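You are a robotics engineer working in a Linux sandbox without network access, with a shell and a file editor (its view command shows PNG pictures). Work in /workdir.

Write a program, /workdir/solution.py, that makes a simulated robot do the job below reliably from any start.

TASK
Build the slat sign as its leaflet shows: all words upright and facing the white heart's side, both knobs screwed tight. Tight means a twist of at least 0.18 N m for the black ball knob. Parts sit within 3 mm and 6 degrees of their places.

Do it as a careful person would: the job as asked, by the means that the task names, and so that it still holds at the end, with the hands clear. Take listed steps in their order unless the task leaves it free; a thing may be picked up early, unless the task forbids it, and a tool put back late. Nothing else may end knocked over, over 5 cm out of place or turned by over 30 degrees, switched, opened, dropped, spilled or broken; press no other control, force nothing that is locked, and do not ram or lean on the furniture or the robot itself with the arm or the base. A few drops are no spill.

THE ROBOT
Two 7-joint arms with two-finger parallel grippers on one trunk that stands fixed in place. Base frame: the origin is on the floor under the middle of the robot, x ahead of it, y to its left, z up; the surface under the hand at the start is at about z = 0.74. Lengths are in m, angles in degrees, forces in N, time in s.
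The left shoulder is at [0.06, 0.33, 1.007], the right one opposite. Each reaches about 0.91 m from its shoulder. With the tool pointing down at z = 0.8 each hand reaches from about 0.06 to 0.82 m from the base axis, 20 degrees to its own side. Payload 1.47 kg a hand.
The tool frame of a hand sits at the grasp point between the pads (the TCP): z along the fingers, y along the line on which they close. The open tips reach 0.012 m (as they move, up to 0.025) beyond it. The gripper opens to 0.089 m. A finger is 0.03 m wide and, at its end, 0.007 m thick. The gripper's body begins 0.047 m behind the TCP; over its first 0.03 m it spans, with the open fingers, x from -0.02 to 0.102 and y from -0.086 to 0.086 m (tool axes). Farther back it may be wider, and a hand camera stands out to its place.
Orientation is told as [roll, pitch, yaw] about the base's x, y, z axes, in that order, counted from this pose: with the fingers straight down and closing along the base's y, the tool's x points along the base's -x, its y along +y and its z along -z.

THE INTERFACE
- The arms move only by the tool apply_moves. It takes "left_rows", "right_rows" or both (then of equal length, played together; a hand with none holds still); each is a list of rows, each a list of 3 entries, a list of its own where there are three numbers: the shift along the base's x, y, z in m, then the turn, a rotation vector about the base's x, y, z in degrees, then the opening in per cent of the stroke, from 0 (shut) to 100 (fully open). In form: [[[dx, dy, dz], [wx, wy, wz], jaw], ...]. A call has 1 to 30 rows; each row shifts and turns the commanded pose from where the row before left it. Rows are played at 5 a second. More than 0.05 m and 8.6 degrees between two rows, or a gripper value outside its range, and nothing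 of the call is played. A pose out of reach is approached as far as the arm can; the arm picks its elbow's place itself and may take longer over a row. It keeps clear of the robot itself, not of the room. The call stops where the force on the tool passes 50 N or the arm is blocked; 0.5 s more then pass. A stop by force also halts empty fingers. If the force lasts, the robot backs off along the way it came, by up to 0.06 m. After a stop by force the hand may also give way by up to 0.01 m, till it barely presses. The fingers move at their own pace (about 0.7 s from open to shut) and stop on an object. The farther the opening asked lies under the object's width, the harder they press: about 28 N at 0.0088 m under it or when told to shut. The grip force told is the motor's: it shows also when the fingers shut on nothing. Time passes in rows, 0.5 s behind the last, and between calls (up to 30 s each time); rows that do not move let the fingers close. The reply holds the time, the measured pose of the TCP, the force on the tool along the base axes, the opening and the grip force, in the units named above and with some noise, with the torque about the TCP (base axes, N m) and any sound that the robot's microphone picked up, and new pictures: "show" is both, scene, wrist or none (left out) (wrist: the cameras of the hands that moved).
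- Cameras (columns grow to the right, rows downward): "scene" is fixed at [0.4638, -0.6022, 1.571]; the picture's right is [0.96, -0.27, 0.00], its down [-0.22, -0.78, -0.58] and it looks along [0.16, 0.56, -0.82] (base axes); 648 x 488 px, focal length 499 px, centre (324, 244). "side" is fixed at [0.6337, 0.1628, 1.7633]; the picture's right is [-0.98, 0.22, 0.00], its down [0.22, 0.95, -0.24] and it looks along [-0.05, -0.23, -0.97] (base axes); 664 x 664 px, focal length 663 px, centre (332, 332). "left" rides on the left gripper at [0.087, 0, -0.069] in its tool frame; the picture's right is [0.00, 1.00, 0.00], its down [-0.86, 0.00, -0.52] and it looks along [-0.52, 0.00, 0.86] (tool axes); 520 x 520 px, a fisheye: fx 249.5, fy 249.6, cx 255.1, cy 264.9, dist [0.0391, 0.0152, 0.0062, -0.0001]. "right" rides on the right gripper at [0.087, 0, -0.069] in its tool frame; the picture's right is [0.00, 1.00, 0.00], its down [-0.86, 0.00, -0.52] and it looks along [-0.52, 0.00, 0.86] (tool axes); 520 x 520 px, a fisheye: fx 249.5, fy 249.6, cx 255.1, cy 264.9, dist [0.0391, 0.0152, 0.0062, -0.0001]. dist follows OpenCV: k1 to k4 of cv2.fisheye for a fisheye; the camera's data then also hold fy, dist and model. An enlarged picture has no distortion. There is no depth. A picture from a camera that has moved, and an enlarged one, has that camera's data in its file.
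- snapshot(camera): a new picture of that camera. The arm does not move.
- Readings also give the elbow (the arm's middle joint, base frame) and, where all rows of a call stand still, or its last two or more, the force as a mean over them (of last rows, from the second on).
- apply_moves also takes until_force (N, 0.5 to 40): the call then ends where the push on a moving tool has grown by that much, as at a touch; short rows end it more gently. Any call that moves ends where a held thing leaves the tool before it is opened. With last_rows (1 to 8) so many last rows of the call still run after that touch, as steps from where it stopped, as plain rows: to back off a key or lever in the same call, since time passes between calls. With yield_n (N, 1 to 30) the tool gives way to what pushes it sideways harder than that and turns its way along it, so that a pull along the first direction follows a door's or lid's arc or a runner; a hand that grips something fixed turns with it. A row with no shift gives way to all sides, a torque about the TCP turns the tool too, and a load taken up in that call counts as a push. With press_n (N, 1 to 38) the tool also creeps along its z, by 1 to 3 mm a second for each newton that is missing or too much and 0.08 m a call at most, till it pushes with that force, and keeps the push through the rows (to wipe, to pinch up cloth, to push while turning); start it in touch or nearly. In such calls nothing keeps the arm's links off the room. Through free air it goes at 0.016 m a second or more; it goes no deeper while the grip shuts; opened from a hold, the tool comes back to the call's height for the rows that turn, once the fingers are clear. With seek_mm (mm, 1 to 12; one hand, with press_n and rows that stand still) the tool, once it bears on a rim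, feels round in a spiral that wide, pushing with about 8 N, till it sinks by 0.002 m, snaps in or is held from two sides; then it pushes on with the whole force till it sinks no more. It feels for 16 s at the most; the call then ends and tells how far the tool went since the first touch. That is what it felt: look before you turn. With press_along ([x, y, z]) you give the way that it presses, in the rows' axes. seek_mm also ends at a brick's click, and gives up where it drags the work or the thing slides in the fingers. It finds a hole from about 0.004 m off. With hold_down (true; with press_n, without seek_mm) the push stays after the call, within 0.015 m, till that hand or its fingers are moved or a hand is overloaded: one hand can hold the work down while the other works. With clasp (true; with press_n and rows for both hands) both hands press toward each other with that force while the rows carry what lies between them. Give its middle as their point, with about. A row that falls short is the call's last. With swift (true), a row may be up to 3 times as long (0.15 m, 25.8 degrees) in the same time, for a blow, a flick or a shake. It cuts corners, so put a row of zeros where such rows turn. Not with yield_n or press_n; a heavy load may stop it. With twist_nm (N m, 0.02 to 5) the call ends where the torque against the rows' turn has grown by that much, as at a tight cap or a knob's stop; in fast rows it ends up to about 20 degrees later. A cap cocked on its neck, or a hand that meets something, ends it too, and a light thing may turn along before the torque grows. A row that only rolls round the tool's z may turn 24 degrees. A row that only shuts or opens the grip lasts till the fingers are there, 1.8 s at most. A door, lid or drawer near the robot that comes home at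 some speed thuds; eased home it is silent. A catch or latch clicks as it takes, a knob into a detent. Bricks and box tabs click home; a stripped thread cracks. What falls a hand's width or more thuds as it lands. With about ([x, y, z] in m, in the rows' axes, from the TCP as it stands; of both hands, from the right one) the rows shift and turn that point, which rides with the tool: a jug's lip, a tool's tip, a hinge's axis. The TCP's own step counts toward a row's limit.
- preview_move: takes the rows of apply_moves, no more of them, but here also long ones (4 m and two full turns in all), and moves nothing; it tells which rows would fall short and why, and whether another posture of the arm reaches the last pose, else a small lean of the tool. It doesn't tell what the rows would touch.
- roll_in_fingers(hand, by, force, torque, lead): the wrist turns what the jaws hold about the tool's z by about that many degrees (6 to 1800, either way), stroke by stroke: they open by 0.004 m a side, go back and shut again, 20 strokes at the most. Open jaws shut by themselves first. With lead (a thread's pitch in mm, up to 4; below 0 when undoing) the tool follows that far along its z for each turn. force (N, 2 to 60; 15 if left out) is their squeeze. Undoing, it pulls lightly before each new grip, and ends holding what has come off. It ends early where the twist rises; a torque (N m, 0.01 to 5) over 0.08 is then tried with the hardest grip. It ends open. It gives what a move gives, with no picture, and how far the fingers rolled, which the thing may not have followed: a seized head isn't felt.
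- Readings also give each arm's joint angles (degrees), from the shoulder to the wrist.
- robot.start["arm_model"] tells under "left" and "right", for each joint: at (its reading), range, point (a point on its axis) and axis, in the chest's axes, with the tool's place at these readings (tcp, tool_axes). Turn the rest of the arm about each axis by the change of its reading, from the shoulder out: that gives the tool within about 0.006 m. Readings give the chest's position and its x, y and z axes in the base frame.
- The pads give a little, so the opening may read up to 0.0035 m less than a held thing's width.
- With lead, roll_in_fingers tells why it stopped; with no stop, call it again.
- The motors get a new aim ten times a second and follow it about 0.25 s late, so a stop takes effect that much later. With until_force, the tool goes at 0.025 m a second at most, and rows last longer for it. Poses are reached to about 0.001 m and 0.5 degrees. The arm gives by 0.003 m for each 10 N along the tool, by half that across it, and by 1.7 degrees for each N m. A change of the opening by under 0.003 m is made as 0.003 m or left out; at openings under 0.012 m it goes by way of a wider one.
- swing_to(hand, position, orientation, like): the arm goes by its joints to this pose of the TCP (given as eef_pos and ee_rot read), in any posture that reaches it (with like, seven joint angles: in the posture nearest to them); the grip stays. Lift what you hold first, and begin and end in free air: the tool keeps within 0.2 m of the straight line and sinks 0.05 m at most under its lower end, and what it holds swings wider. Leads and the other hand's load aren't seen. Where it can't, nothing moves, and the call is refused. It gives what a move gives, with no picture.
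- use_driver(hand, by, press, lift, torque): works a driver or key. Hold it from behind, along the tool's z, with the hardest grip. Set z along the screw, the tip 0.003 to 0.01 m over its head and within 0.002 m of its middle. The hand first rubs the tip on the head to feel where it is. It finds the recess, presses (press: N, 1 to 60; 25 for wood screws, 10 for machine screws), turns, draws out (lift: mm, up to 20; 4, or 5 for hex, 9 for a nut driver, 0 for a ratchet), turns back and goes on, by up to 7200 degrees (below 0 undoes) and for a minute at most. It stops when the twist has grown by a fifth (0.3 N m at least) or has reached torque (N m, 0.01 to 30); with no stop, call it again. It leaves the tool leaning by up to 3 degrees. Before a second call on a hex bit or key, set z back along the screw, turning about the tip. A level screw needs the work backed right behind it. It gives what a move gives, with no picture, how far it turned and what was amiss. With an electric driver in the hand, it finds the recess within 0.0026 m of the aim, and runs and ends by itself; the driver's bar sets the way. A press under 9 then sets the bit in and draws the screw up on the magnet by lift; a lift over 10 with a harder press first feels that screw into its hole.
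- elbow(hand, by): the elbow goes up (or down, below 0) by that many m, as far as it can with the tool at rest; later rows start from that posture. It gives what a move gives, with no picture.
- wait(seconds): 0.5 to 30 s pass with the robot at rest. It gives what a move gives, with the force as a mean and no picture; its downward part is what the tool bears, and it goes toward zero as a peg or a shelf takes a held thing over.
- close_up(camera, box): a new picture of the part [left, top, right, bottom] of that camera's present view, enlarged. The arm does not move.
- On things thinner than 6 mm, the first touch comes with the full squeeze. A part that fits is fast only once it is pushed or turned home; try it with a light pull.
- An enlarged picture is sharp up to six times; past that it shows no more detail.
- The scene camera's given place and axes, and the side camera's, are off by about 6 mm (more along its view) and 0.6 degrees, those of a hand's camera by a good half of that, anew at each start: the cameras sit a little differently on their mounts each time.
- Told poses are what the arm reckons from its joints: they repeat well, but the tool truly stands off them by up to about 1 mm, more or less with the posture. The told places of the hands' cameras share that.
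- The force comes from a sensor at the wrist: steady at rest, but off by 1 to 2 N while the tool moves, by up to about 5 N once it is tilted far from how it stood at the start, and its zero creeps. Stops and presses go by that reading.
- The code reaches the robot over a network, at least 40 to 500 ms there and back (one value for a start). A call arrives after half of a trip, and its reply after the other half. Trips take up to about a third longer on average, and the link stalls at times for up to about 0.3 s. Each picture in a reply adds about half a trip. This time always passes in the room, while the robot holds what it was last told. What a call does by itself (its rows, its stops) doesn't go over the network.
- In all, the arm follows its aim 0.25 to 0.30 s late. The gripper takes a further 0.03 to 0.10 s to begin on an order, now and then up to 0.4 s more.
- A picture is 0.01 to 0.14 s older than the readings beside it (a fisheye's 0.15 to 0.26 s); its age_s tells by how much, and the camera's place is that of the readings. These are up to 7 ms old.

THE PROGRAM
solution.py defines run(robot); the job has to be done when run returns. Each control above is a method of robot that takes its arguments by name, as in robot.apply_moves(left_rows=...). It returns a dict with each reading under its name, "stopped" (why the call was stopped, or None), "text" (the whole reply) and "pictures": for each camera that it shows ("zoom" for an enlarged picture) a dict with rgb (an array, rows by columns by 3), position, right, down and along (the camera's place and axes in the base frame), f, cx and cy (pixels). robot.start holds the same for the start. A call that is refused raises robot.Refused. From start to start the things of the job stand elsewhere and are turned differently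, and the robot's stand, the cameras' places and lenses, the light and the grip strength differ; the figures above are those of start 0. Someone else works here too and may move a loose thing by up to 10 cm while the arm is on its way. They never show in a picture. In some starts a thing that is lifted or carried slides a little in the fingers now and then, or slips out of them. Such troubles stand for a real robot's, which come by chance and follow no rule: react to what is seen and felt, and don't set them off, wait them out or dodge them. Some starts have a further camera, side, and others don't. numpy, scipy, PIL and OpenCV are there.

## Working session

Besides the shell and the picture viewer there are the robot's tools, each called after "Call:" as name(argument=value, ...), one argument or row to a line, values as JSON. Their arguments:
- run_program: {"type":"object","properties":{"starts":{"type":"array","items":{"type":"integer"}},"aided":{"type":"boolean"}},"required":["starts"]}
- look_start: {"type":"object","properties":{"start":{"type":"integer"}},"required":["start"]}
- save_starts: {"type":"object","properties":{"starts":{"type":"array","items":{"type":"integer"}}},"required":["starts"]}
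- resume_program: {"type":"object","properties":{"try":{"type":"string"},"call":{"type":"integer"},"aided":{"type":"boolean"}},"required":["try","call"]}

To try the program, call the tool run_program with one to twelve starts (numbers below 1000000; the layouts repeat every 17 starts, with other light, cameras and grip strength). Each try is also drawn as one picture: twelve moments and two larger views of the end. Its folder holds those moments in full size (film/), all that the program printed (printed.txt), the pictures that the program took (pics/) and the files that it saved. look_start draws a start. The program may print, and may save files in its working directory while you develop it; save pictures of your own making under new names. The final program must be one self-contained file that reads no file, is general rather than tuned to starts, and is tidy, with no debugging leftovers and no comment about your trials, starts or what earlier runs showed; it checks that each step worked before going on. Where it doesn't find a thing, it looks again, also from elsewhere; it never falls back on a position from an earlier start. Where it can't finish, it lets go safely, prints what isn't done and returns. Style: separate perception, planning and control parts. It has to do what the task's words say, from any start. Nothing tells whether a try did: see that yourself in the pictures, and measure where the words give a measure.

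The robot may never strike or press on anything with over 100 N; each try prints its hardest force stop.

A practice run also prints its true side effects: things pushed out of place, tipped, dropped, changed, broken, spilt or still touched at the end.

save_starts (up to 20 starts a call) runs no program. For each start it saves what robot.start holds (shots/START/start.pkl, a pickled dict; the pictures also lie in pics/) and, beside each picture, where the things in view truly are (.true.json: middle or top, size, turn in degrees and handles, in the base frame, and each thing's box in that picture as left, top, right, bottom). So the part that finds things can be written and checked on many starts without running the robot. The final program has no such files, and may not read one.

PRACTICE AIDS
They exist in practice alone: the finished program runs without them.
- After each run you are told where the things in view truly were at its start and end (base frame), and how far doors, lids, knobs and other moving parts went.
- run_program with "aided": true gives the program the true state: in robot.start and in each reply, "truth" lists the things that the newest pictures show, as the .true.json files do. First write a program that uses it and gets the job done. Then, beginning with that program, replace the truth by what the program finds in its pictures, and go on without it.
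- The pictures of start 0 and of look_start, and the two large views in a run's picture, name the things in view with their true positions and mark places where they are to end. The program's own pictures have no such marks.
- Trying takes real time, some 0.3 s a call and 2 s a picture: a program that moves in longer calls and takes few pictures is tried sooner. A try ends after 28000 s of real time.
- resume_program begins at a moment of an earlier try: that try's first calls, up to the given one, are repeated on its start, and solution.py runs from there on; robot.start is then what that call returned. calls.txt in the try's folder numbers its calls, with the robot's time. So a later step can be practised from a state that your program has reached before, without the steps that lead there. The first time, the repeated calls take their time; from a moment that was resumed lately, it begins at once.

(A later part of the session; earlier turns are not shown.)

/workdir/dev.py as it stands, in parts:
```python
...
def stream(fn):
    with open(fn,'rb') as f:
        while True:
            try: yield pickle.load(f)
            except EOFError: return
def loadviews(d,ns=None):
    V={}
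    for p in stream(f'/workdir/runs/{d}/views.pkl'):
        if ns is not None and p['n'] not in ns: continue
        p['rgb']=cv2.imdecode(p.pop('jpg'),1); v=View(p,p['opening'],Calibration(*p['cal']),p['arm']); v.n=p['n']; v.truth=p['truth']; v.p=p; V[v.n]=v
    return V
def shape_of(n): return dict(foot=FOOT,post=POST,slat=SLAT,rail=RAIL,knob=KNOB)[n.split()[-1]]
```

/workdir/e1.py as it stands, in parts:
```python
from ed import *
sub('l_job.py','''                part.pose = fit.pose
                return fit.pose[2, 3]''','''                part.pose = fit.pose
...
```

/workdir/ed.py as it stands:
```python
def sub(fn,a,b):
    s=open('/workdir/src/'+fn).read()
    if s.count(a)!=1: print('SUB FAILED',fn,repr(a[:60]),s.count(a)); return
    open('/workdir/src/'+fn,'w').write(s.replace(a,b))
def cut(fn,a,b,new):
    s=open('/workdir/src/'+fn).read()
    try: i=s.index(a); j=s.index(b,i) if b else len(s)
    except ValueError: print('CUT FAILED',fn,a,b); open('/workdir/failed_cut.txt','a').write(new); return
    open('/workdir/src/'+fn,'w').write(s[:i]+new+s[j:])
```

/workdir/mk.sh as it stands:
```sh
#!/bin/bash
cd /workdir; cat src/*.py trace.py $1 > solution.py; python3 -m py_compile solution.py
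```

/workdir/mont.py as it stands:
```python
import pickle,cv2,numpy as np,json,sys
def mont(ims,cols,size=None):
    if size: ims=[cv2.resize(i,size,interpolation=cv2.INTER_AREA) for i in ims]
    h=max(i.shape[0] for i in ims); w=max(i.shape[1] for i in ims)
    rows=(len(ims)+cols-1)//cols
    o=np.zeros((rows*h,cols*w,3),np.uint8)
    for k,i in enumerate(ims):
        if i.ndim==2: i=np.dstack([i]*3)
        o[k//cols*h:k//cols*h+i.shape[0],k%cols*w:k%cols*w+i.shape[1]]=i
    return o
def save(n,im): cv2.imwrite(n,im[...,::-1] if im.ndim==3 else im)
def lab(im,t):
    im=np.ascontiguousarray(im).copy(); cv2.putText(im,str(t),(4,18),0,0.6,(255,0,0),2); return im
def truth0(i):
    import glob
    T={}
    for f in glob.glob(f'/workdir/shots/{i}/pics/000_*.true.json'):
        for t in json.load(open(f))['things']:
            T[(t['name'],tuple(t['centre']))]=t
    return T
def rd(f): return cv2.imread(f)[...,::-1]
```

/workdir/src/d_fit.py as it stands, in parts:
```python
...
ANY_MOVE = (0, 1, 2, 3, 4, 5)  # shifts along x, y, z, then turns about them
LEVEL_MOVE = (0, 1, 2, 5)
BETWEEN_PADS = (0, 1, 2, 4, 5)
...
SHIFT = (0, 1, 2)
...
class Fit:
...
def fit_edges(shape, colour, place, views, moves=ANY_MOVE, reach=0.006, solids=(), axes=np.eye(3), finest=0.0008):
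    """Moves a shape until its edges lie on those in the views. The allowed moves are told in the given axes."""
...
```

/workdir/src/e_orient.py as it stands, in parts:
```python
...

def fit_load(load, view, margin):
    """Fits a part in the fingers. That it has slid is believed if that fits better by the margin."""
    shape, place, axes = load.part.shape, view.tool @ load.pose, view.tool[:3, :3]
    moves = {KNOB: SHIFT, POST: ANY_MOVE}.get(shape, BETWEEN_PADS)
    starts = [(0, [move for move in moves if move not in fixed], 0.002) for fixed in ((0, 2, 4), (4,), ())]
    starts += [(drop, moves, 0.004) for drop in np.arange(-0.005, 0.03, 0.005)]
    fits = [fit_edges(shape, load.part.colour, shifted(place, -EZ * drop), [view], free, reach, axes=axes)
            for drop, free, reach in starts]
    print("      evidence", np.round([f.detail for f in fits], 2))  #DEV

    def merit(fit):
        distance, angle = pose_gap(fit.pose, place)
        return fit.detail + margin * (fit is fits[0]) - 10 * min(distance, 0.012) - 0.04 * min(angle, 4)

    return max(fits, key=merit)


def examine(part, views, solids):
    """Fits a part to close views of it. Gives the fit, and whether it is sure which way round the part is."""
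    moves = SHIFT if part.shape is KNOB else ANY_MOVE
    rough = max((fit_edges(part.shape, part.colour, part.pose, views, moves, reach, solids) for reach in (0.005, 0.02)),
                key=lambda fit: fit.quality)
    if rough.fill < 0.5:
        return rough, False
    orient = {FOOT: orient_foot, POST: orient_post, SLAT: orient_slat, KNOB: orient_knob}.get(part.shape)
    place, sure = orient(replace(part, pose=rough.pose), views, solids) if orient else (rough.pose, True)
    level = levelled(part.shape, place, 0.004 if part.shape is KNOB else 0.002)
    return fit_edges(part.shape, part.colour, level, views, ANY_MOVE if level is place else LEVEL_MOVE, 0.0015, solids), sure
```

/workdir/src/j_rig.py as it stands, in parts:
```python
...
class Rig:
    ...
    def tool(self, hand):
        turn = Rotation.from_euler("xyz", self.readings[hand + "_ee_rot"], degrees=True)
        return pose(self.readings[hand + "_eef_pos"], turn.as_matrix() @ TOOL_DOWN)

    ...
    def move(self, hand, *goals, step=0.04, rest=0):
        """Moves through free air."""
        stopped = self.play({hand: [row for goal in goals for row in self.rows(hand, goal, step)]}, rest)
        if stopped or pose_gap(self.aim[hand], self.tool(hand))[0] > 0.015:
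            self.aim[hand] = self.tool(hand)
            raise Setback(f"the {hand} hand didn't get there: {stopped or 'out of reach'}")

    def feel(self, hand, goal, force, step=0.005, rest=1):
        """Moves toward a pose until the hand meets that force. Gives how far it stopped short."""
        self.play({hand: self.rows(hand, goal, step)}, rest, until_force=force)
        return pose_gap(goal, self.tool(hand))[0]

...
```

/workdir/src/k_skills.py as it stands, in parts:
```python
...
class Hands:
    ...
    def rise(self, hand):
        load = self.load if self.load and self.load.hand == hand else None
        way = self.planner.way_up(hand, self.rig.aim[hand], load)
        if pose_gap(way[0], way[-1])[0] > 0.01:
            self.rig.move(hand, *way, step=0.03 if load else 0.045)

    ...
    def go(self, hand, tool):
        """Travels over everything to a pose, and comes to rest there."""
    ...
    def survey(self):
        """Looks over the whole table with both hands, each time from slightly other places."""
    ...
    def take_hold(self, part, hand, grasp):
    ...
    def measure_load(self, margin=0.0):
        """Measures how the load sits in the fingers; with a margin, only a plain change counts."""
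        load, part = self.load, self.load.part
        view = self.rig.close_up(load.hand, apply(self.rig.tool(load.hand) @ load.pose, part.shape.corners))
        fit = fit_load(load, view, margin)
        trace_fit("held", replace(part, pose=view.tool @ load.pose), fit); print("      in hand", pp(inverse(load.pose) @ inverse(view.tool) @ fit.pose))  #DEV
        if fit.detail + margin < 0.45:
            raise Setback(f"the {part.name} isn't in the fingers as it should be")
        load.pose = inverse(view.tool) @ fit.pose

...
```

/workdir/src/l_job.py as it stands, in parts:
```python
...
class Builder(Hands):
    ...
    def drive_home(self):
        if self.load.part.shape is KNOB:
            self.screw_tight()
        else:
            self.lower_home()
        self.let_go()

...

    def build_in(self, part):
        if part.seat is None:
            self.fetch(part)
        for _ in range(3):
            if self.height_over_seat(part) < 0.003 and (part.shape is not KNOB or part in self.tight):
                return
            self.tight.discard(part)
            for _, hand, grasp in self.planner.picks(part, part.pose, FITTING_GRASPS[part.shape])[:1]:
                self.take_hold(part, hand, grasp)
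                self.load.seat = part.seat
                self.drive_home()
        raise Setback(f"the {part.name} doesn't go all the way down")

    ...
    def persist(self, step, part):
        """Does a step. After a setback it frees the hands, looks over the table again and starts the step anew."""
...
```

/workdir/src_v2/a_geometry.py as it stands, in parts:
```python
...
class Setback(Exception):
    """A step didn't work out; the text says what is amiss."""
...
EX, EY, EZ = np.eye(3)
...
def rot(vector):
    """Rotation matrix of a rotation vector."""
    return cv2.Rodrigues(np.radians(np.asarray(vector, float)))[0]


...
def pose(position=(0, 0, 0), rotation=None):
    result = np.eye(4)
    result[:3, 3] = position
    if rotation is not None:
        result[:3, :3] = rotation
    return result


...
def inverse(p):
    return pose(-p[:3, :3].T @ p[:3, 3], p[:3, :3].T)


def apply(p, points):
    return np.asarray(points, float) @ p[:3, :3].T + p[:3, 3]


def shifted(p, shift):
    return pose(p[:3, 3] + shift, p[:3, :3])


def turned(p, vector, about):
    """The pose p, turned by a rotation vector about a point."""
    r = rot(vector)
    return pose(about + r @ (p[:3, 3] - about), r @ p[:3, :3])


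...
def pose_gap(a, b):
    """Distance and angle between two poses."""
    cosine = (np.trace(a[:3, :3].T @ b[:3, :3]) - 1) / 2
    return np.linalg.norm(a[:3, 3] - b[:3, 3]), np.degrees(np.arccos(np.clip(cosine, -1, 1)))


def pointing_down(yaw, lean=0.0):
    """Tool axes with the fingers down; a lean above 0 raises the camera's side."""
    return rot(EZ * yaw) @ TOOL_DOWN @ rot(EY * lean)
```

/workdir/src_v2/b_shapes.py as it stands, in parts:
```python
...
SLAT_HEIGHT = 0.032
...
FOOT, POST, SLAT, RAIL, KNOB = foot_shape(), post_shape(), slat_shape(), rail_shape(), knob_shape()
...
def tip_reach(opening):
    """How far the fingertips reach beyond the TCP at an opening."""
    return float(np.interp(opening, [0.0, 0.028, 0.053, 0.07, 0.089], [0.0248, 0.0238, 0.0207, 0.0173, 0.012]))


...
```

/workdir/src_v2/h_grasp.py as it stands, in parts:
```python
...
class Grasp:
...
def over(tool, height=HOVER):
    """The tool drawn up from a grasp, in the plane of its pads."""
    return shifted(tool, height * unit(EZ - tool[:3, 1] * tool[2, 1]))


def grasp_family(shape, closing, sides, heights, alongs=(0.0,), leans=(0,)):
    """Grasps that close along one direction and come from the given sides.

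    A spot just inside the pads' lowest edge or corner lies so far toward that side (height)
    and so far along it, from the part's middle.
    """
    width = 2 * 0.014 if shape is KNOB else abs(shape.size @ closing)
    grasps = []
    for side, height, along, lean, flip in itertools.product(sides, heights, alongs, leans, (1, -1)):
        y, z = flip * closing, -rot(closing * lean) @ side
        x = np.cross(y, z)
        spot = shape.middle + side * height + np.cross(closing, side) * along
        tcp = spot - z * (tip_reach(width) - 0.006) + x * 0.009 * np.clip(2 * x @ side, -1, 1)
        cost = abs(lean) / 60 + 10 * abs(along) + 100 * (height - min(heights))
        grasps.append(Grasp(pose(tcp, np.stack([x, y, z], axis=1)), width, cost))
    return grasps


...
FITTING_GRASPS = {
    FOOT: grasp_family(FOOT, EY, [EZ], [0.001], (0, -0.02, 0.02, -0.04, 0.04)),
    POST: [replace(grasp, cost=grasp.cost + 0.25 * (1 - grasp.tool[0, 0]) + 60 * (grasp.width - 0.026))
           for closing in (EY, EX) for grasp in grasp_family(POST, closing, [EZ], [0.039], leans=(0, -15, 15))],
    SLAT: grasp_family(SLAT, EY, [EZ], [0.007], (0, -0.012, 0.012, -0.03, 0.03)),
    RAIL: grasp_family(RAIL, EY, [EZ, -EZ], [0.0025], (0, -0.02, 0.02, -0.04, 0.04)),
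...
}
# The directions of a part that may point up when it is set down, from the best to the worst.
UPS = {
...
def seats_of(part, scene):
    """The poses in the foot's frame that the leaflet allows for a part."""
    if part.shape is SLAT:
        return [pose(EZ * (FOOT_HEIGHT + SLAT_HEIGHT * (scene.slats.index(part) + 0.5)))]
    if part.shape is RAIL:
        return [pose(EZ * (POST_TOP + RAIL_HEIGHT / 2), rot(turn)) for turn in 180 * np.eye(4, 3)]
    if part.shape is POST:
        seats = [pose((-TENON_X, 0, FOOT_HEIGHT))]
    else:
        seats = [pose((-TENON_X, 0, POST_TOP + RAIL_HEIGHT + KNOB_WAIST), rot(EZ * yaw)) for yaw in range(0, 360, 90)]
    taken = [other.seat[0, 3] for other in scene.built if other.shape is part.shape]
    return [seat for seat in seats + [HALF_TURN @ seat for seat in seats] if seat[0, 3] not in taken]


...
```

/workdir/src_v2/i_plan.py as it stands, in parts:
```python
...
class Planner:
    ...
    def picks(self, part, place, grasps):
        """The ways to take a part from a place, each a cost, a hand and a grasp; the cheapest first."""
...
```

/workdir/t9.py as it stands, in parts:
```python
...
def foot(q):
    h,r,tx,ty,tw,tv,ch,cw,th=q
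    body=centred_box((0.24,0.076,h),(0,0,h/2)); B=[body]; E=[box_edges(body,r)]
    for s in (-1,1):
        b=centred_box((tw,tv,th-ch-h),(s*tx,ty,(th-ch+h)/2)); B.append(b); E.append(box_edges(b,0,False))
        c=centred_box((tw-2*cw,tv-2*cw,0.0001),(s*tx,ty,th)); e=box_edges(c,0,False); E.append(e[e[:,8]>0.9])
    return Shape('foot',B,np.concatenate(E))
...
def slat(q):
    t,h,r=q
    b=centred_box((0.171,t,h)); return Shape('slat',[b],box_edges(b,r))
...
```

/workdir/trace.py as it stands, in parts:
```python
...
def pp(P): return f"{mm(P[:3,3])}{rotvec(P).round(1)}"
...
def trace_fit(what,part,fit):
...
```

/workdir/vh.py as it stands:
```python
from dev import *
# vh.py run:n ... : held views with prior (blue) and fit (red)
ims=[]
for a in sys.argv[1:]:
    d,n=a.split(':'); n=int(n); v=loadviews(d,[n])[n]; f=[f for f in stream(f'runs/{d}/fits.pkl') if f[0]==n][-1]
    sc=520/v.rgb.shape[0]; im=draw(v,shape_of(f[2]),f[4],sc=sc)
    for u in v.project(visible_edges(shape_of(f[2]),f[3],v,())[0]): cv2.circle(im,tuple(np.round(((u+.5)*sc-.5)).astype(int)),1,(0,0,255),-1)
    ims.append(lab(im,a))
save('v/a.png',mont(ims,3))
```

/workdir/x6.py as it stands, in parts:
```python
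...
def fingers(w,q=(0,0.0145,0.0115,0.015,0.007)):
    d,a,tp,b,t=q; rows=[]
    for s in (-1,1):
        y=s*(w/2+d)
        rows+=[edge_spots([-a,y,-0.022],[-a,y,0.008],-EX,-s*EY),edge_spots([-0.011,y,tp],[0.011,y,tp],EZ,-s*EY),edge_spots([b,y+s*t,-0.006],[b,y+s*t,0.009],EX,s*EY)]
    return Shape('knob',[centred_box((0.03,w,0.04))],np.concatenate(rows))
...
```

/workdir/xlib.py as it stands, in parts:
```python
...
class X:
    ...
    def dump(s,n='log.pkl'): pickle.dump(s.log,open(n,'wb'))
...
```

```bash
cd /workdir && nproc && cat > t29.py <<'EOF'
from dev import *
import io,contextlib
from multiprocessing import Pool
def one(d):
    d=d.split('/')[-1]; out=[]
    F=[f for f in stream(f'runs/{d}/fits.pkl') if f[1]=='held' and f[2].split()[-1] in('slat','rail')]
    V=loadviews(d,{f[0] for f in F})
    for f in F:
        v=V[f[0]]; sh=shape_of(f[2]); col={'rail':'brown'}.get(sh.kind,f[2].split()[0])
        if v.tool[2,3]<0.99 or abs(f[3][2,2])<0.9: continue
        key=f[2] if sh is SLAT else sh.kind
        T=[t for t in v.truth if key in t['name']]
        if not T: continue
        t=T[0]; place=f[3]; axes=v.tool[:3,:3]; moves=BETWEEN_PADS
        pad=apply(v.tool,(0,0,0.018))
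        starts = [(0,0, [m for m in moves if m not in fixed], 0.002) for fixed in ((0, 2, 4), (4,), ())]
        starts += [(drop,0, moves, 0.004) for drop in np.arange(-0.005, 0.03, 0.005)]
        starts += [(drop,a, moves, 0.004) for drop in (0,0.008) for a in (-32,-24,-16,-8,8,16,24,32)]
        R=[]
        for drop,a,free,reach in starts:
            fit=fit_edges(sh,col,shifted(turned(place,axes[:,1]*a,pad),-EZ*drop),[v],free,reach,axes=axes)
            e=(fit.pose[:3,3]-t['centre']+(0,0,.001))*1000
            R.append(np.r_[fit.detail,fit.outline,fit.fill,fit.evidence,np.multiply(pose_gap(fit.pose,place),(1000,1)),e@axes,np.degrees(np.arcsin(abs(fit.pose[2,0])))])
        out.append((d,f[0],f[2],min(t['tilt'],180-t['tilt']),np.array(R)))
    return out
if __name__=='__main__':
    R=sum(Pool(2).map(one,sorted(glob.glob('runs/01[3-7]*'))),[])
    pickle.dump(R,open('held.pkl','wb'))
    for d,n,name,tt,A in R:
        b=A[:,0].argmax()
        if tt>=2 or A[b,9]>1.5 or A[b,0]-A[1,0]>.05: print(d[:3],d[9:],n,name,tt,'| flat',A[1,[0,1,2,3,6,8]].round(2),'| best',b,A[b,[0,1,2,3,6,8,9]].round(2))
    print(len(R))
EOF
time python3 t29.py
```

```text
2multiprocessing.pool.RemoteTraceback: 
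"""
Traceback (most recent call last):
  File "/workdir/t29.py", line 6, in one
    F=[f for f in stream(f'runs/{d}/fits.pkl') if f[1]=='held' and f[2].split()[-1] in('slat','rail')]
                  ~~~~~~^^^^^^^^^^^^^^^^^^^^^^
  File "/workdir/dev.py", line 13, in stream
    with open(fn,'rb') as f:
         ~~~~^^^^^^^^^
FileNotFoundError: [Errno 2] No such file or directory: 'runs/014_start10/fits.pkl'
"""

The above exception was the direct cause of the following exception:

Traceback (most recent call last):
  File "/workdir/t29.py", line 27, in <module>
    R=sum(Pool(2).map(one,sorted(glob.glob('runs/01[3-7]*'))),[])
          ~~~~~~~~~~~^^^^^^^^^^^^^^^^^^^^^^^^^^^^^^^^^^^^^^^^
FileNotFoundError: [Errno 2] No such file or directory: 'runs/014_start10/fits.pkl'

real	0m9.931s
user	0m15.281s
sys	0m0.729s
```

```bash
cd /workdir && python3 vh.py 017_start51:227 017_start53:192 017_start53:234 017_start53:341 017_start70:199 017_start51:230
```

```text
(no output)
```

View /workdir/v/a.png

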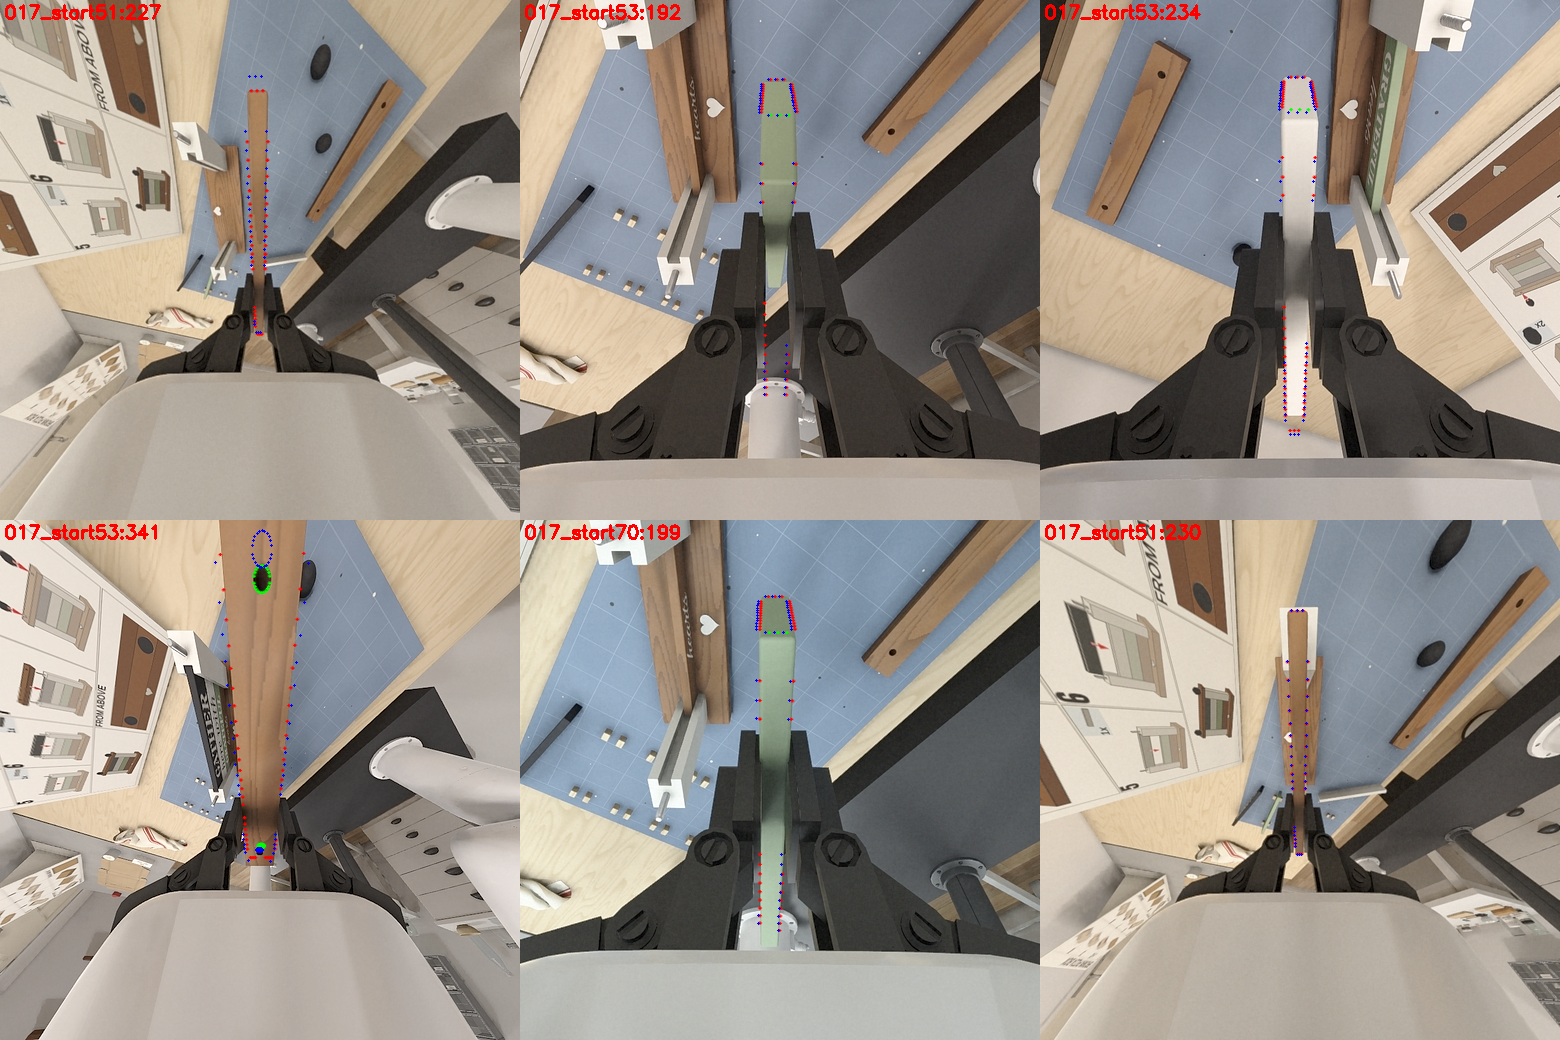

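```bash
cd /workdir && sed -i "s#glob.glob('runs/01\[3-7\]\*')#[f[:-9] for f in glob.glob('runs/01[3-7]*/fits.pkl')]#" t29.py && sed -i "s#^def one(d):#W=int(sys.argv[1])\nfor sh in (SLAT,):\n    e=sh.edges; short=e[(abs(e[:,4])<.1)\&(abs(e[:,7])<.1)]; sh.edges=np.concatenate([e]+[short]*W)\ndef one(d):#" t29.py && time python3 t29.py 0 && python3 t29.py 3 | grep -v rail
```

```text
017 51 227 brown slat 4 | flat [ 0.65  0.77  1.   24.   -2.92 -3.97] | best 20 [ 0.79  0.79  1.   26.   -0.78 -1.25  2.81]
017 52 229 white slat 0 | flat [ 0.81  0.77  0.9  24.   -0.51 -1.01] | best 12 [ 0.92  0.91  0.86 28.   -0.6  -5.84  4.89]
017 53 192 green slat 32 | flat [  0.51   0.63   0.48  10.    -8.82 -37.69] | best 21 [  0.66   0.67   0.72  20.    -7.85 -37.03  15.77]
017 53 234 white slat 4 | flat [ 0.61  0.68  0.86 26.   -0.66 -1.65] | best 15 [ 0.74  0.73  0.86 32.   -1.05  2.89  4.21]
017 53 341 rail 5 | flat [ 0.41  0.37  0.95 -2.    1.5  -5.76] | best 13 [ 0.85  0.85  1.   61.    1.37 -1.78  5.13]
017 54 170 brown slat 0 | flat [ 0.73  0.71  0.98 19.   -0.07 -0.12] | best 7 [ 0.77  0.72  0.99 19.    1.18  5.27  5.98]
017 54 297 white slat 0 | flat [ 0.79  0.77  0.83 22.   -0.67 -0.72] | best 14 [ 0.82  0.83  0.82 41.    0.31  3.23  3.26]
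017 54 336 black slat 0 | flat [ 0.8   0.79  1.   26.    0.49 -0.21] | best 6 [ 0.82  0.77  1.   24.    1.11  4.97  4.83]
017 57 171 brown slat 0 | flat [ 0.67  0.64  1.   14.    0.27 -0.44] | best 19 [ 0.75  0.75  0.96 19.   -0.5  -4.28  5.41]
017 57 210 green slat 0 | flat [ 0.64  0.66  1.   13.   -0.04  0.06] | best 13 [ 0.81  0.81  0.96 21.   -0.51 -0.77  3.  ]
017 57 249 white slat 1 | flat [ 0.8   0.87  0.95 45.   -0.31 -1.16] | best 10 [  0.84   0.85   0.93  23.     5.22 -23.22  18.05]
017 57 329 rail 0 | flat [ 0.83  0.82  0.98 89.    0.09 -0.65] | best 21 [ 0.89  0.85  0.98 94.    0.55  0.04  0.5 ]
017 59 150 brown slat 0 | flat [ 0.73  0.74  1.   21.   -0.33 -0.44] | best 15 [ 0.76  0.78  1.   38.    0.53  3.45  3.59]
017 59 231 white slat 0 | flat [ 0.69  0.66  0.98 15.   -0.41  0.13] | best 3 [ 0.73  0.78  0.95 21.   -1.05 -2.42  3.61]
017 59 271 black slat 0 | flat [ 0.81  0.83  1.   24.   -0.7  -0.5 ] | best 2 [ 0.91  0.89  0.99 30.   -0.84  0.53  0.69]
017 63 152 brown slat 0 | flat [ 0.7   0.78  1.   23.   -0.83 -0.28] | best 8 [ 0.77  0.78  0.99 22.    0.64  7.79 10.89]
017 63 193 green slat 0 | flat [ 0.72  0.76  0.99 35.   -1.31 -0.48] | best 18 [ 0.75  0.76  0.93 18.   -2.22 -3.58  8.13]
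017 63 328 black slat 0 | flat [ 0.76  0.79  1.   23.    0.03 -0.9 ] | best 5 [ 0.86  0.85  0.99 42.    0.57  3.2   1.8 ]
017 64 220 brown slat 0 | flat [ 0.74  0.71  0.94 18.   -0.38 -0.16] | best 3 [ 0.8   0.77  0.94 22.   -0.4   0.01  0.19]
017 64 260 green slat 0 | flat [ 0.66  0.76  0.99 17.   -0.26 -0.82] | best 13 [ 0.9   0.85  0.99 26.   -0.39  1.98  1.93]
017 64 406 black slat 0 | flat [ 0.75  0.79  0.98 21.   -0.37 -0.3 ] | best 14 [ 0.81  0.83  0.98 39.   -0.08  2.62  1.5 ]
017 65 191 green slat 0 | flat [ 0.84  0.91  0.99 30.   -0.67  0.06] | best 21 [ 0.85  0.91  0.98 32.    0.36  2.16  2.16]
017 65 422 rail 0 | flat [ 0.86  0.86  0.98 86.   -0.23 -1.11] | best 4 [ 0.91  0.86  0.98 88.    0.14 -0.84  0.36]
017 68 188 green slat 0 | flat [ 0.69  0.7   1.   16.   -0.36 -0.97] | best 2 [ 0.75  0.78  1.   20.   -0.28 -0.36  0.46]
017 68 286 white slat 1 | flat [ 0.69  0.68  1.   17.   -0.68 -0.51] | best 22 [ 0.72  0.71  1.   29.    0.18  3.29  3.23]
017 68 326 black slat 0 | flat [ 0.67  0.76  1.   23.    0.17 -1.32] | best 14 [ 0.86  0.92  1.   50.    2.76  7.82  9.15]
017 70 157 brown slat 0 | flat [ 0.73  0.73  1.   35.   -0.71 -0.68] | best 10 [  0.8    0.84   0.97  29.    -1.56 -10.94   7.75]
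017 70 199 green slat 3 | flat [ 0.61  0.69  1.   23.   -1.43  0.77] | best 18 [  0.69   0.84   0.9   19.     3.94 -15.76  14.65]
017 70 335 rail 0 | flat [ 0.69  0.56  0.98 53.    0.55 -0.05] | best 3 [ 0.81  0.78  0.98 69.    0.88  0.12  0.05]
017 82 240 white slat 1 | flat [ 0.62  0.6   0.87 11.    0.94 -0.36] | best 14 [ 0.73  0.77  0.86 37.    1.14 -1.6   0.89]
56
017 51 227 brown slat 4 | flat [ 0.72  0.79  1.   36.   -2.94 -4.04] | best 4 [ 0.78  0.76  1.   34.   -0.24 -1.    3.3 ]
017 52 189 green slat 1 | flat [ 0.82  0.86  1.   60.   -0.11 -1.35] | best 11 [  0.83   0.85   0.96  27.     2.92 -11.65  11.32]
017 52 229 white slat 0 | flat [ 0.87  0.84  0.9  42.   -0.53 -1.02] | best 12 [ 0.96  0.94  0.86 46.   -0.58 -5.81  4.92]
017 53 192 green slat 32 | flat [  0.64   0.74   0.48  24.    -8.81 -37.82] | best 11 [  0.74   0.79   0.71  26.    -3.98 -51.57  16.38]
017 53 234 white slat 4 | flat [ 0.65  0.77  0.86 38.   -0.52 -1.88] | best 10 [  0.79   0.79   0.82  26.     6.17 -23.86  14.93]
017 54 170 brown slat 0 | flat [ 0.77  0.75  0.98 31.   -0.07 -0.11] | best 13 [ 0.81  0.83  0.98 35.   -0.2  -3.03  4.08]
017 54 257 green slat 0 | flat [ 0.8   0.9   1.   61.   -1.18 -0.59] | best 21 [ 0.86  0.83  1.   39.   -1.66  2.    1.55]
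017 57 171 brown slat 0 | flat [ 0.75  0.72  1.   29.    0.28 -0.45] | best 10 [ 0.79  0.82  0.88 26.   -0.67 -9.58 10.23]
017 57 210 green slat 0 | flat [ 0.76  0.77  1.   31.   -0.04  0.03] | best 3 [ 0.84  0.88  0.96 39.   -0.51 -0.79  2.96]
017 57 249 white slat 1 | flat [ 0.84  0.9   0.95 63.   -0.31 -1.19] | best 10 [  0.87   0.88   0.93  32.     5.22 -23.22  18.03]
017 59 190 green slat 0 | flat [ 0.79  0.88  0.99 55.   -0.51 -0.79] | best 21 [ 0.84  0.9   0.99 43.   -1.04  1.26  1.01]
017 59 231 white slat 0 | flat [ 0.8   0.8   0.98 35.   -0.41  0.12] | best 3 [ 0.83  0.85  0.95 39.   -1.05 -2.41  3.62]
017 59 271 black slat 0 | flat [ 0.88  0.89  0.99 42.   -0.69 -0.52] | best 2 [ 0.95  0.92  0.99 48.   -0.83  0.51  0.68]
017 63 152 brown slat 0 | flat [ 0.74  0.79  1.   35.   -0.82 -0.23] | best 7 [ 0.77  0.81  0.99 38.   -0.3   5.03  7.3 ]
017 64 260 green slat 0 | flat [ 0.78  0.85  0.99 37.   -0.26 -0.83] | best 2 [ 0.93  0.9   0.99 44.   -0.4   1.99  1.92]
017 64 299 white slat 0 | flat [ 0.83  0.8   0.82 36.    0.56 -1.33] | best 12 [ 0.89  0.88  0.89 42.    2.03 -4.73  5.88]
017 64 406 black slat 0 | flat [ 0.8   0.88  0.97 40.   -0.37 -0.31] | best 13 [ 0.83  0.85  0.98 39.   -0.96 -2.38  2.5 ]
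017 65 151 brown slat 0 | flat [ 0.77  0.9   0.99 62.   -0.23 -0.37] | best 10 [  0.78   0.77   0.84  19.     5.99 -21.41  20.7 ]
017 65 191 green slat 0 | flat [ 0.83  0.86  0.99 40.   -0.7  -0.03] | best 20 [ 0.91  0.94  0.98 50.    0.6   2.64  2.67]
017 65 232 white slat 0 | flat [ 0.61  0.69  0.87 33.   -0.72  1.4 ] | best 12 [ 0.78  0.8   0.91 27.   -0.92 -5.24  6.69]
017 68 326 black slat 0 | flat [ 0.78  0.82  1.   37.    0.18 -1.36] | best 13 [ 0.9   0.87  1.   44.    0.43  0.57  1.29]
017 70 157 brown slat 0 | flat [ 0.76  0.76  1.   49.   -0.67 -0.69] | best 10 [  0.84   0.87   0.97  38.    -1.56 -10.93   7.75]
017 70 199 green slat 3 | flat [ 0.65  0.73  1.   34.   -1.36  0.61] | best 20 [ 0.73  0.83  1.   41.    0.18 -4.14  1.39]
017 82 152 brown slat 1 | flat [ 0.75  0.82  0.99 40.   -1.84  3.01] | best 11 [  0.79   0.87   0.99  22.     4.28 -16.39  15.81]
017 82 240 white slat 1 | flat [ 0.71  0.69  0.87 26.    0.95 -0.37] | best 3 [ 0.8   0.82  0.86 55.    1.14 -1.78  0.99]
56
real	0m8.748s
user	0m15.628s
sys	0m0.334s
```

```bash
cd /workdir && cat t23.py mont.py | head -90
```

```text
from dev import *
FO=pickle.load(open('found.pkl','rb'))
for k in map(int,sys.argv[1:]):
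    S=Scene(); S.board,S.leaflet,PP=FO[k]
    for p,P in zip(S.parts,PP): p.pose=P
    Pl=Planner(S,ARMS); print('==',k,'strain',round(Pl.site_strain(S.foot.pose),3),end=' ')
    if Pl.site_strain(S.foot.pose):
        t0=time.time(); t=Pl.better_site(); print('move foot',t and (t.hand,np.round(pose_gap(t.place,S.foot.pose),3)),round(time.time()-t0),end=' ')
        if t: S.foot.pose=t.place
    for part in S.posts+S.slats+[S.rail]+S.knobs:
        for i in range(5):
            if part.shape is KNOB and part.pose[2,2]<0.999: part.pose=pose(part.middle,axes_zx(part.pose[:3,2],-EZ))
            t0=time.time(); t=Pl.next_transfer(part,0); dt=time.time()-t0
            if t is None: print('\n  NONE',part.name,round(dt)); part.seat=seats_of(part,S)[0]; part.pose=S.foot.pose@part.seat; break
            tl=lambda P:round(angle_between((P@t.grasp.tool)[:3,2],-EZ))
            if t.seat is not None:
                print(f"{part.name[:2]}{part.name[-4]}:{t.hand[0]},{t.grasp.cost:.1f},{dt:.0f}s",end=' '); part.seat=t.seat; part.pose=S.foot.pose@t.seat; break
            print('\n    ',part.name,t.hand,'leans',tl(part.pose),tl(t.place),'up',t.place[2,:3].round(1),'at',t.place[:2,3].round(2),'g',mm(t.grasp.tool[:3,3]),f'{dt:.0f}s',end=' '); part.pose=t.place
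    print(flush=True)
import pickle,cv2,numpy as np,json,sys
def mont(ims,cols,size=None):
    if size: ims=[cv2.resize(i,size,interpolation=cv2.INTER_AREA) for i in ims]
    h=max(i.shape[0] for i in ims); w=max(i.shape[1] for i in ims)
    rows=(len(ims)+cols-1)//cols
    o=np.zeros((rows*h,cols*w,3),np.uint8)
    for k,i in enumerate(ims):
        if i.ndim==2: i=np.dstack([i]*3)
        o[k//cols*h:k//cols*h+i.shape[0],k%cols*w:k%cols*w+i.shape[1]]=i
    return o
def save(n,im): cv2.imwrite(n,im[...,::-1] if im.ndim==3 else im)
def lab(im,t):
    im=np.ascontiguousarray(im).copy(); cv2.putText(im,str(t),(4,18),0,0.6,(255,0,0),2); return im
def truth0(i):
    import glob
    T={}
    for f in glob.glob(f'/workdir/shots/{i}/pics/000_*.true.json'):
        for t in json.load(open(f))['things']:
            T[(t['name'],tuple(t['centre']))]=t
    return T
def rd(f): return cv2.imread(f)[...,::-1]
```

```bash
cd /workdir && cat > e2.py <<'EOF'
from ed import *
sub('h_grasp.py','10 * abs(along)','50 * abs(along)')
sub('h_grasp.py','''# The directions of a part that may point up''','''# Poses in which the shut fingers press on a slat's upper edge; the farther out, the better.
PRESSES = [Grasp(pose((along, 0, SLAT_HEIGHT / 2 + tip_reach(0)), pointing_down(yaw)), 0.0, -100 * abs(along))
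           for along in np.linspace(-0.06, 0.06, 13) for yaw in range(0, 360, 30)]
# The directions of a part that may point up''')
cut('e_orient.py','def fit_load(','def examine(','''def fit_load(load, view, margin):
    """Fits a part in the fingers. That it has slid is believed if that fits better by the margin."""
    shape, place, axes = load.part.shape, view.tool @ load.pose, view.tool[:3, :3]
    end_on = load.width < 0.015  # a slat that shows only its thin side doesn't show a tilt
    moves = {KNOB: SHIFT, POST: ANY_MOVE}.get(shape, LEVEL_MOVE if end_on else BETWEEN_PADS)
    starts = [(place, [move for move in moves if move not in fixed], 0.002) for fixed in ((0, 2, 4), (4,), ())]
    starts += [(shifted(turned(place, axes[:, 1] * tilt, view.tool[:3, 3]), -EZ * drop), moves, 0.004)
               for drop in np.arange(-0.005, 0.03, 0.005) for tilt in ((0, -6, 6) if 4 in moves else (0,))]
    fits = [fit_edges(shape, load.part.colour, start, [view], free, reach, axes=axes) for start, free, reach in starts]
    print("      evidence", np.round([f.detail for f in fits], 2)[:3], round(max(f.detail for f in fits), 2))  #DEV

    def merit(fit):
        distance, angle = pose_gap(fit.pose, place)
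        return fit.detail + margin * (fit is fits[0]) - 10 * min(distance, 0.012) - 0.04 * min(angle, 4)

    best = max(fits, key=merit)
    return best if best.detail + margin > 0.45 and (best.fill > 0.65 or not end_on) else None


''')
sub('k_skills.py','''        trace_fit("held", replace(part, pose=view.tool @ load.pose), fit); print("      in hand", pp(inverse(load.pose) @ inverse(view.tool) @ fit.pose))  #DEV
        if fit.detail + margin < 0.45:
            raise Setback(f"the {part.name} isn't in the fingers as it should be")
''','''        if fit is None:
            trace_fit("held", replace(part, pose=view.tool @ load.pose), Fit(view.tool @ load.pose))  #DEV
            raise Setback(f"the {part.name} isn't in the fingers as it should be")
        trace_fit("held", replace(part, pose=view.tool @ load.pose), fit); print("      in hand", pp(inverse(load.pose) @ inverse(view.tool) @ fit.pose))  #DEV
''')
sub('l_job.py','''            self.tight.discard(part)
            for _, hand, grasp in self.planner.picks(part, part.pose, FITTING_GRASPS[part.shape])[:1]:
                self.take_hold(part, hand, grasp)
                self.load.seat = part.seat
                self.drive_home()
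''','''            if part.shape is SLAT:
                self.press_down(part)
            else:
                self.drive_again(part)
''')
sub('l_job.py','''    def build_in(self, part):''','''    def press_down(self, slat):
        """Frees a slat that has jammed in the grooves, by a push on its higher half."""
        rig, seat = self.rig, self.scene.foot.pose @ slat.seat
        presses = [press for press in PRESSES if press.tool[0, 3] * slat.pose[2, 0] >= 0]
        for _, hand, press in self.planner.picks(slat, seat, presses)[:1]:
            home = seat @ press.tool
            self.rise(hand)
            rig.opening[hand] = 0.0
            self.go(hand, over(home, (slat.pose @ press.tool)[2, 3] - home[2, 3] + 0.025))
            rig.feel(hand, over(home, -0.006), force=15, step=0.002)
            rig.move(hand, over(rig.aim[hand]), step=0.012)

    def drive_again(self, part):
        self.tight.discard(part)
        for _, hand, grasp in self.planner.picks(part, part.pose, FITTING_GRASPS[part.shape])[:1]:
            self.take_hold(part, hand, grasp)
            self.load.seat = part.seat
            self.drive_home()

    def build_in(self, part):''')
EOF
python3 e2.py; python3 - <<'EOF'
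import pickle,numpy as np
S=pickle.load(open('/workdir/shots/0/start.pkl','rb'))
am=S['arm_model']
import json
open('/workdir/x9.py','w').write('''
def run(robot):
    sys.stdout = open("out.txt", "w", buffering=1)
    print(list(robot.start))
    st=dict(robot.start); st.update(robot.wait(seconds=0.5)); st.setdefault('arm_model',%s); robot.start=st
    b=Builder(robot); s=b.scene
    s.foot.pose=pose((.5932,-.0678,.747),rot(EZ*115.7))
    for p in s.posts+s.slats[:1]: p.seat=seats_of(p,s)[0]
    b.survey()
    for p in s.slats[:2]: b.persist(b.build_in,p)
'''%json.dumps(am,default=lambda a:np.asarray(a).tolist()))
EOF
./mk.sh x9.py; (time python3 t23.py 0 2 3 13 > o0.txt) 2>&1 | grep real & python3 t23.py 9 11 14 16 1 > o1.txt; wait; cat o0.txt o1.txt; sed -n 236,244p runs/017_start51/calls.txt | cut -c1-150
```

```text
real	0m0.628s
== 9 strain 0 fip:r,0.0,0s sep:r,0.3,0s brs:l,0.6,0s grs:l,0.0,0s whs:r,0.0,0s bls:r,0.0,0s rar:r,0.0,0s fik:r,0.0,0s sek:r,0.0,0s 
== 11 strain 0 fip:r,0.0,0s sep:r,0.5,0s brs:r,1.5,0s grs:l,0.0,0s whs:l,0.0,0s bls:l,0.6,0s rar:l,0.0,0s fik:l,0.0,0s sek:r,0.0,0s 
== 14 strain 0 fip:l,0.0,0s sep:r,0.0,0s brs:l,0.0,0s grs:r,0.0,0s whs:r,0.0,0s bls:l,0.0,0s rar:l,0.0,0s fik:r,0.0,0s sek:r,0.0,0s 
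== 16 strain 0 fip:r,0.5,0s sep:r,0.0,0s brs:l,0.0,0s grs:r,0.0,0s whs:r,0.0,0s bls:l,0.0,0s rar:l,0.0,0s fik:r,0.0,0s sek:r,0.0,0s 
236 461.1 s apply_moves
237 462.6 s swing_to
238 464.7 s apply_moves
239 464.9 s close_up
240 467.4 s swing_to
241 469.8 s apply_moves
242 470.0 s close_up
243 482.7 s swing_to
244 484.3 s apply_movesTraceback (most recent call last):
  File "/workdir/t23.py", line 4, in <module>
    S=Scene(); S.board,S.leaflet,PP=FO[k]
                                    ~~^^^
KeyError: 1
```

Call:
resume_program(
  try="017_start51",
  call=238,
  aided=true,
)

```text
start 51: the program crashed; ended at 466 s after 1 calls; force stops 0; side effects: none; picture: runs/018_start51/film.png
truly, at the start (base frame, m): sign foot middle [0.592, -0.068, 0.771], turned 116.0 degrees; grooved post middle [0.632, -0.393, 0.826], turned 75.0 degrees; grooved post middle [0.637, -0.231, 0.826], turned 180.0 degrees; brown slat middle [0.491, 0.257, 0.765], turned 85.0 degrees; green slat middle [0.575, 0.178, 0.765], turned -89.0 degrees; white slat middle [0.405, 0.007, 0.765], turned -144.0 degrees; black slat middle [0.647, 0.179, 0.765], turned 76.0 degrees; top rail middle [0.39, -0.259, 0.756], turned -87.0 degrees; black ball knob middle [0.457, -0.268, 0.764], turned -111.0 degrees; black ball knob middle [0.525, -0.341, 0.764], turned -110.0 degrees; blue project board middle [0.503, -0.068, 0.749], turned -89.0 degrees
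truly, at the end (base frame, m): sign foot middle [0.592, -0.069, 0.771], turned 116.0 degrees; grooved post middle [0.633, -0.155, 0.848], turned 116.0 degrees; grooved post middle [0.551, 0.018, 0.848], turned -64.0 degrees; brown slat middle [0.593, -0.068, 0.801], turned 115.0 degrees; green slat middle [0.575, 0.178, 0.765], turned -89.0 degrees; white slat middle [0.405, 0.007, 0.765], turned -144.0 degrees; black slat middle [0.647, 0.179, 0.765], turned 76.0 degrees; top rail middle [0.39, -0.259, 0.756], turned -87.0 degrees; black ball knob middle [0.457, -0.268, 0.764], turned -111.0 degrees; black ball knob middle [0.525, -0.341, 0.764], turned -110.0 degrees; blue project board middle [0.503, -0.068, 0.749], turned -89.0 degrees
e 88, in _run_code
  File "solution.py", line 2082, in run
    st=dict(robot.start); st.update(robot.wait(seconds=0.5)); st.setdefault('arm_model',{"left": {"at": [49.11, -14.57, -10.27, 110.14, -2.63, 84.19, -140.52], "range": [[-175.0, 175.0], [-116.0, 118.0], [-175.0, 175.0], [-3.0, 181.0], [-175.0, 175.0], [-95.0, 178.0], [-175.0, 175.0]], "point": [[0.06, 0.33, 0.0], [0.06, 0.33, 0.0], [0.0118, 0.3857, 0.2836], [0.0516, 0.354, 0.2966], [0.3231, 0.1354, 0.339], [0.3231, 0.1354, 0.339], [0.3818, 0.0872, 0.2421]], "axis": [[0.0, 0.0, -1.0], [0.7559, 0.6546, 0.0], [0.1646, -0.1901, -0.9679], [0.6308, 0.7746, -0.0449], [-0.7686, 0.6317, 0.1009], [0.635, 0.7725, 0.0008], [-0.0007, -0.0004, 1.0]], "slides": [false, false, false, false, false, false, false], "tcp": [0.3819, 0.0872, 0.0923], "tool_axes": [[-1.0, -0.0009, -0.0007], [-0.0009, 1.0, 0.0004], [0.0007, 0.0004, -1.0]]}, "right": {"at": [75.73, -40.19, -42.58, 122.7, -25.91, 89.4, -138.88], "range": [[-175.0, 175.0], [-116.0, 118.0], [-175.0, 175.0], [-3.0, 181.0], [-175.0, 175.0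], [-95.0, 178.0], [-175.0, 175.0]], "point": [[0.06, -0.33, 0.0], [0.06, -0.33, 0.0], [0.0134, -0.5133, 0.2238], [0.0551, -0.4934, 0.2488], [0.3364, -0.2936, 0.3141], [0.3364, -0.2936, 0.3141], [0.3936, -0.2439, 0.2169]], "axis": [[0.0, 0.0, 1.0], [-0.9692, 0.2465, 0.0], [-0.1591, -0.6255, 0.7639], [-0.5862, 0.6824, 0.4367], [0.7544, 0.6563, -0.0127], [-0.6563, 0.7545, -0.0002], [-0.0016, -0.0016, -1.0]], "slides": [false, false, false, false, false, false, false], "tcp": [0.3933, -0.2441, 0.0671], "tool_axes": [[-1.0, 0.0017, 0.0016], [0.0017, 1.0, -0.0016], [-0.0016, -0.0016, -1.0]]}}); robot.start=st
                                                                                                                                                                                                                                                                                                                                                                                                                                                                                                                                                                                                                                                                                 ^^^^^
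NameError: name 'false' is not defined. Did you mean: 'False'?
```

```bash
cd /workdir && python3 -c "
import pickle; print(list(pickle.load(open('found.pkl','rb'))))"; d=$(ls -d runs/018*); sed -n '/== brown/,$p' $d/out.txt | cut -c1-220 | head -80
```

```text
[3, 5, 7, 9, 13, 15, 4, 6, 8, 11, 14, 16]
```

```bash
cd /workdir && sed -i 's/false/False/g' x9.py && ./mk.sh x9.py
```

```text
(no output)
```

Call:
resume_program(
  try="017_start51",
  call=238,
  aided=true,
)

```text
start 51: the program ran to its end; ended at 672 s after 97 calls; force stops 0; side effects: none; picture: runs/019_start51/film.png
truly, at the start (base frame, m): sign foot middle [0.592, -0.068, 0.771], turned 116.0 degrees; grooved post middle [0.632, -0.393, 0.826], turned 75.0 degrees; grooved post middle [0.637, -0.231, 0.826], turned 180.0 degrees; brown slat middle [0.491, 0.257, 0.765], turned 85.0 degrees; green slat middle [0.575, 0.178, 0.765], turned -89.0 degrees; white slat middle [0.405, 0.007, 0.765], turned -144.0 degrees; black slat middle [0.647, 0.179, 0.765], turned 76.0 degrees; top rail middle [0.39, -0.259, 0.756], turned -87.0 degrees; black ball knob middle [0.457, -0.268, 0.764], turned -111.0 degrees; black ball knob middle [0.525, -0.341, 0.764], turned -110.0 degrees; blue project board middle [0.503, -0.068, 0.749], turned -89.0 degrees
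truly, at the end (base frame, m): sign foot middle [0.592, -0.069, 0.771], turned 116.0 degrees; grooved post middle [0.634, -0.154, 0.848], turned 115.0 degrees; grooved post middle [0.551, 0.017, 0.848], turned -64.0 degrees; brown slat middle [0.592, -0.068, 0.787], turned 116.0 degrees; green slat middle [0.593, -0.068, 0.819], turned 116.0 degrees; white slat middle [0.405, 0.007, 0.765], turned -144.0 degrees; black slat middle [0.647, 0.179, 0.765], turned 76.0 degrees; top rail middle [0.39, -0.259, 0.756], turned -87.0 degrees; black ball knob middle [0.457, -0.268, 0.764], turned -111.0 degrees; black ball knob middle [0.525, -0.341, 0.764], turned -110.0 degrees; slat sign leaflet middle [0.836, -0.124, 0.873], turned -76.0 degrees; blue project board middle [0.503, -0.068, 0.749], turned -89.0 degrees
```

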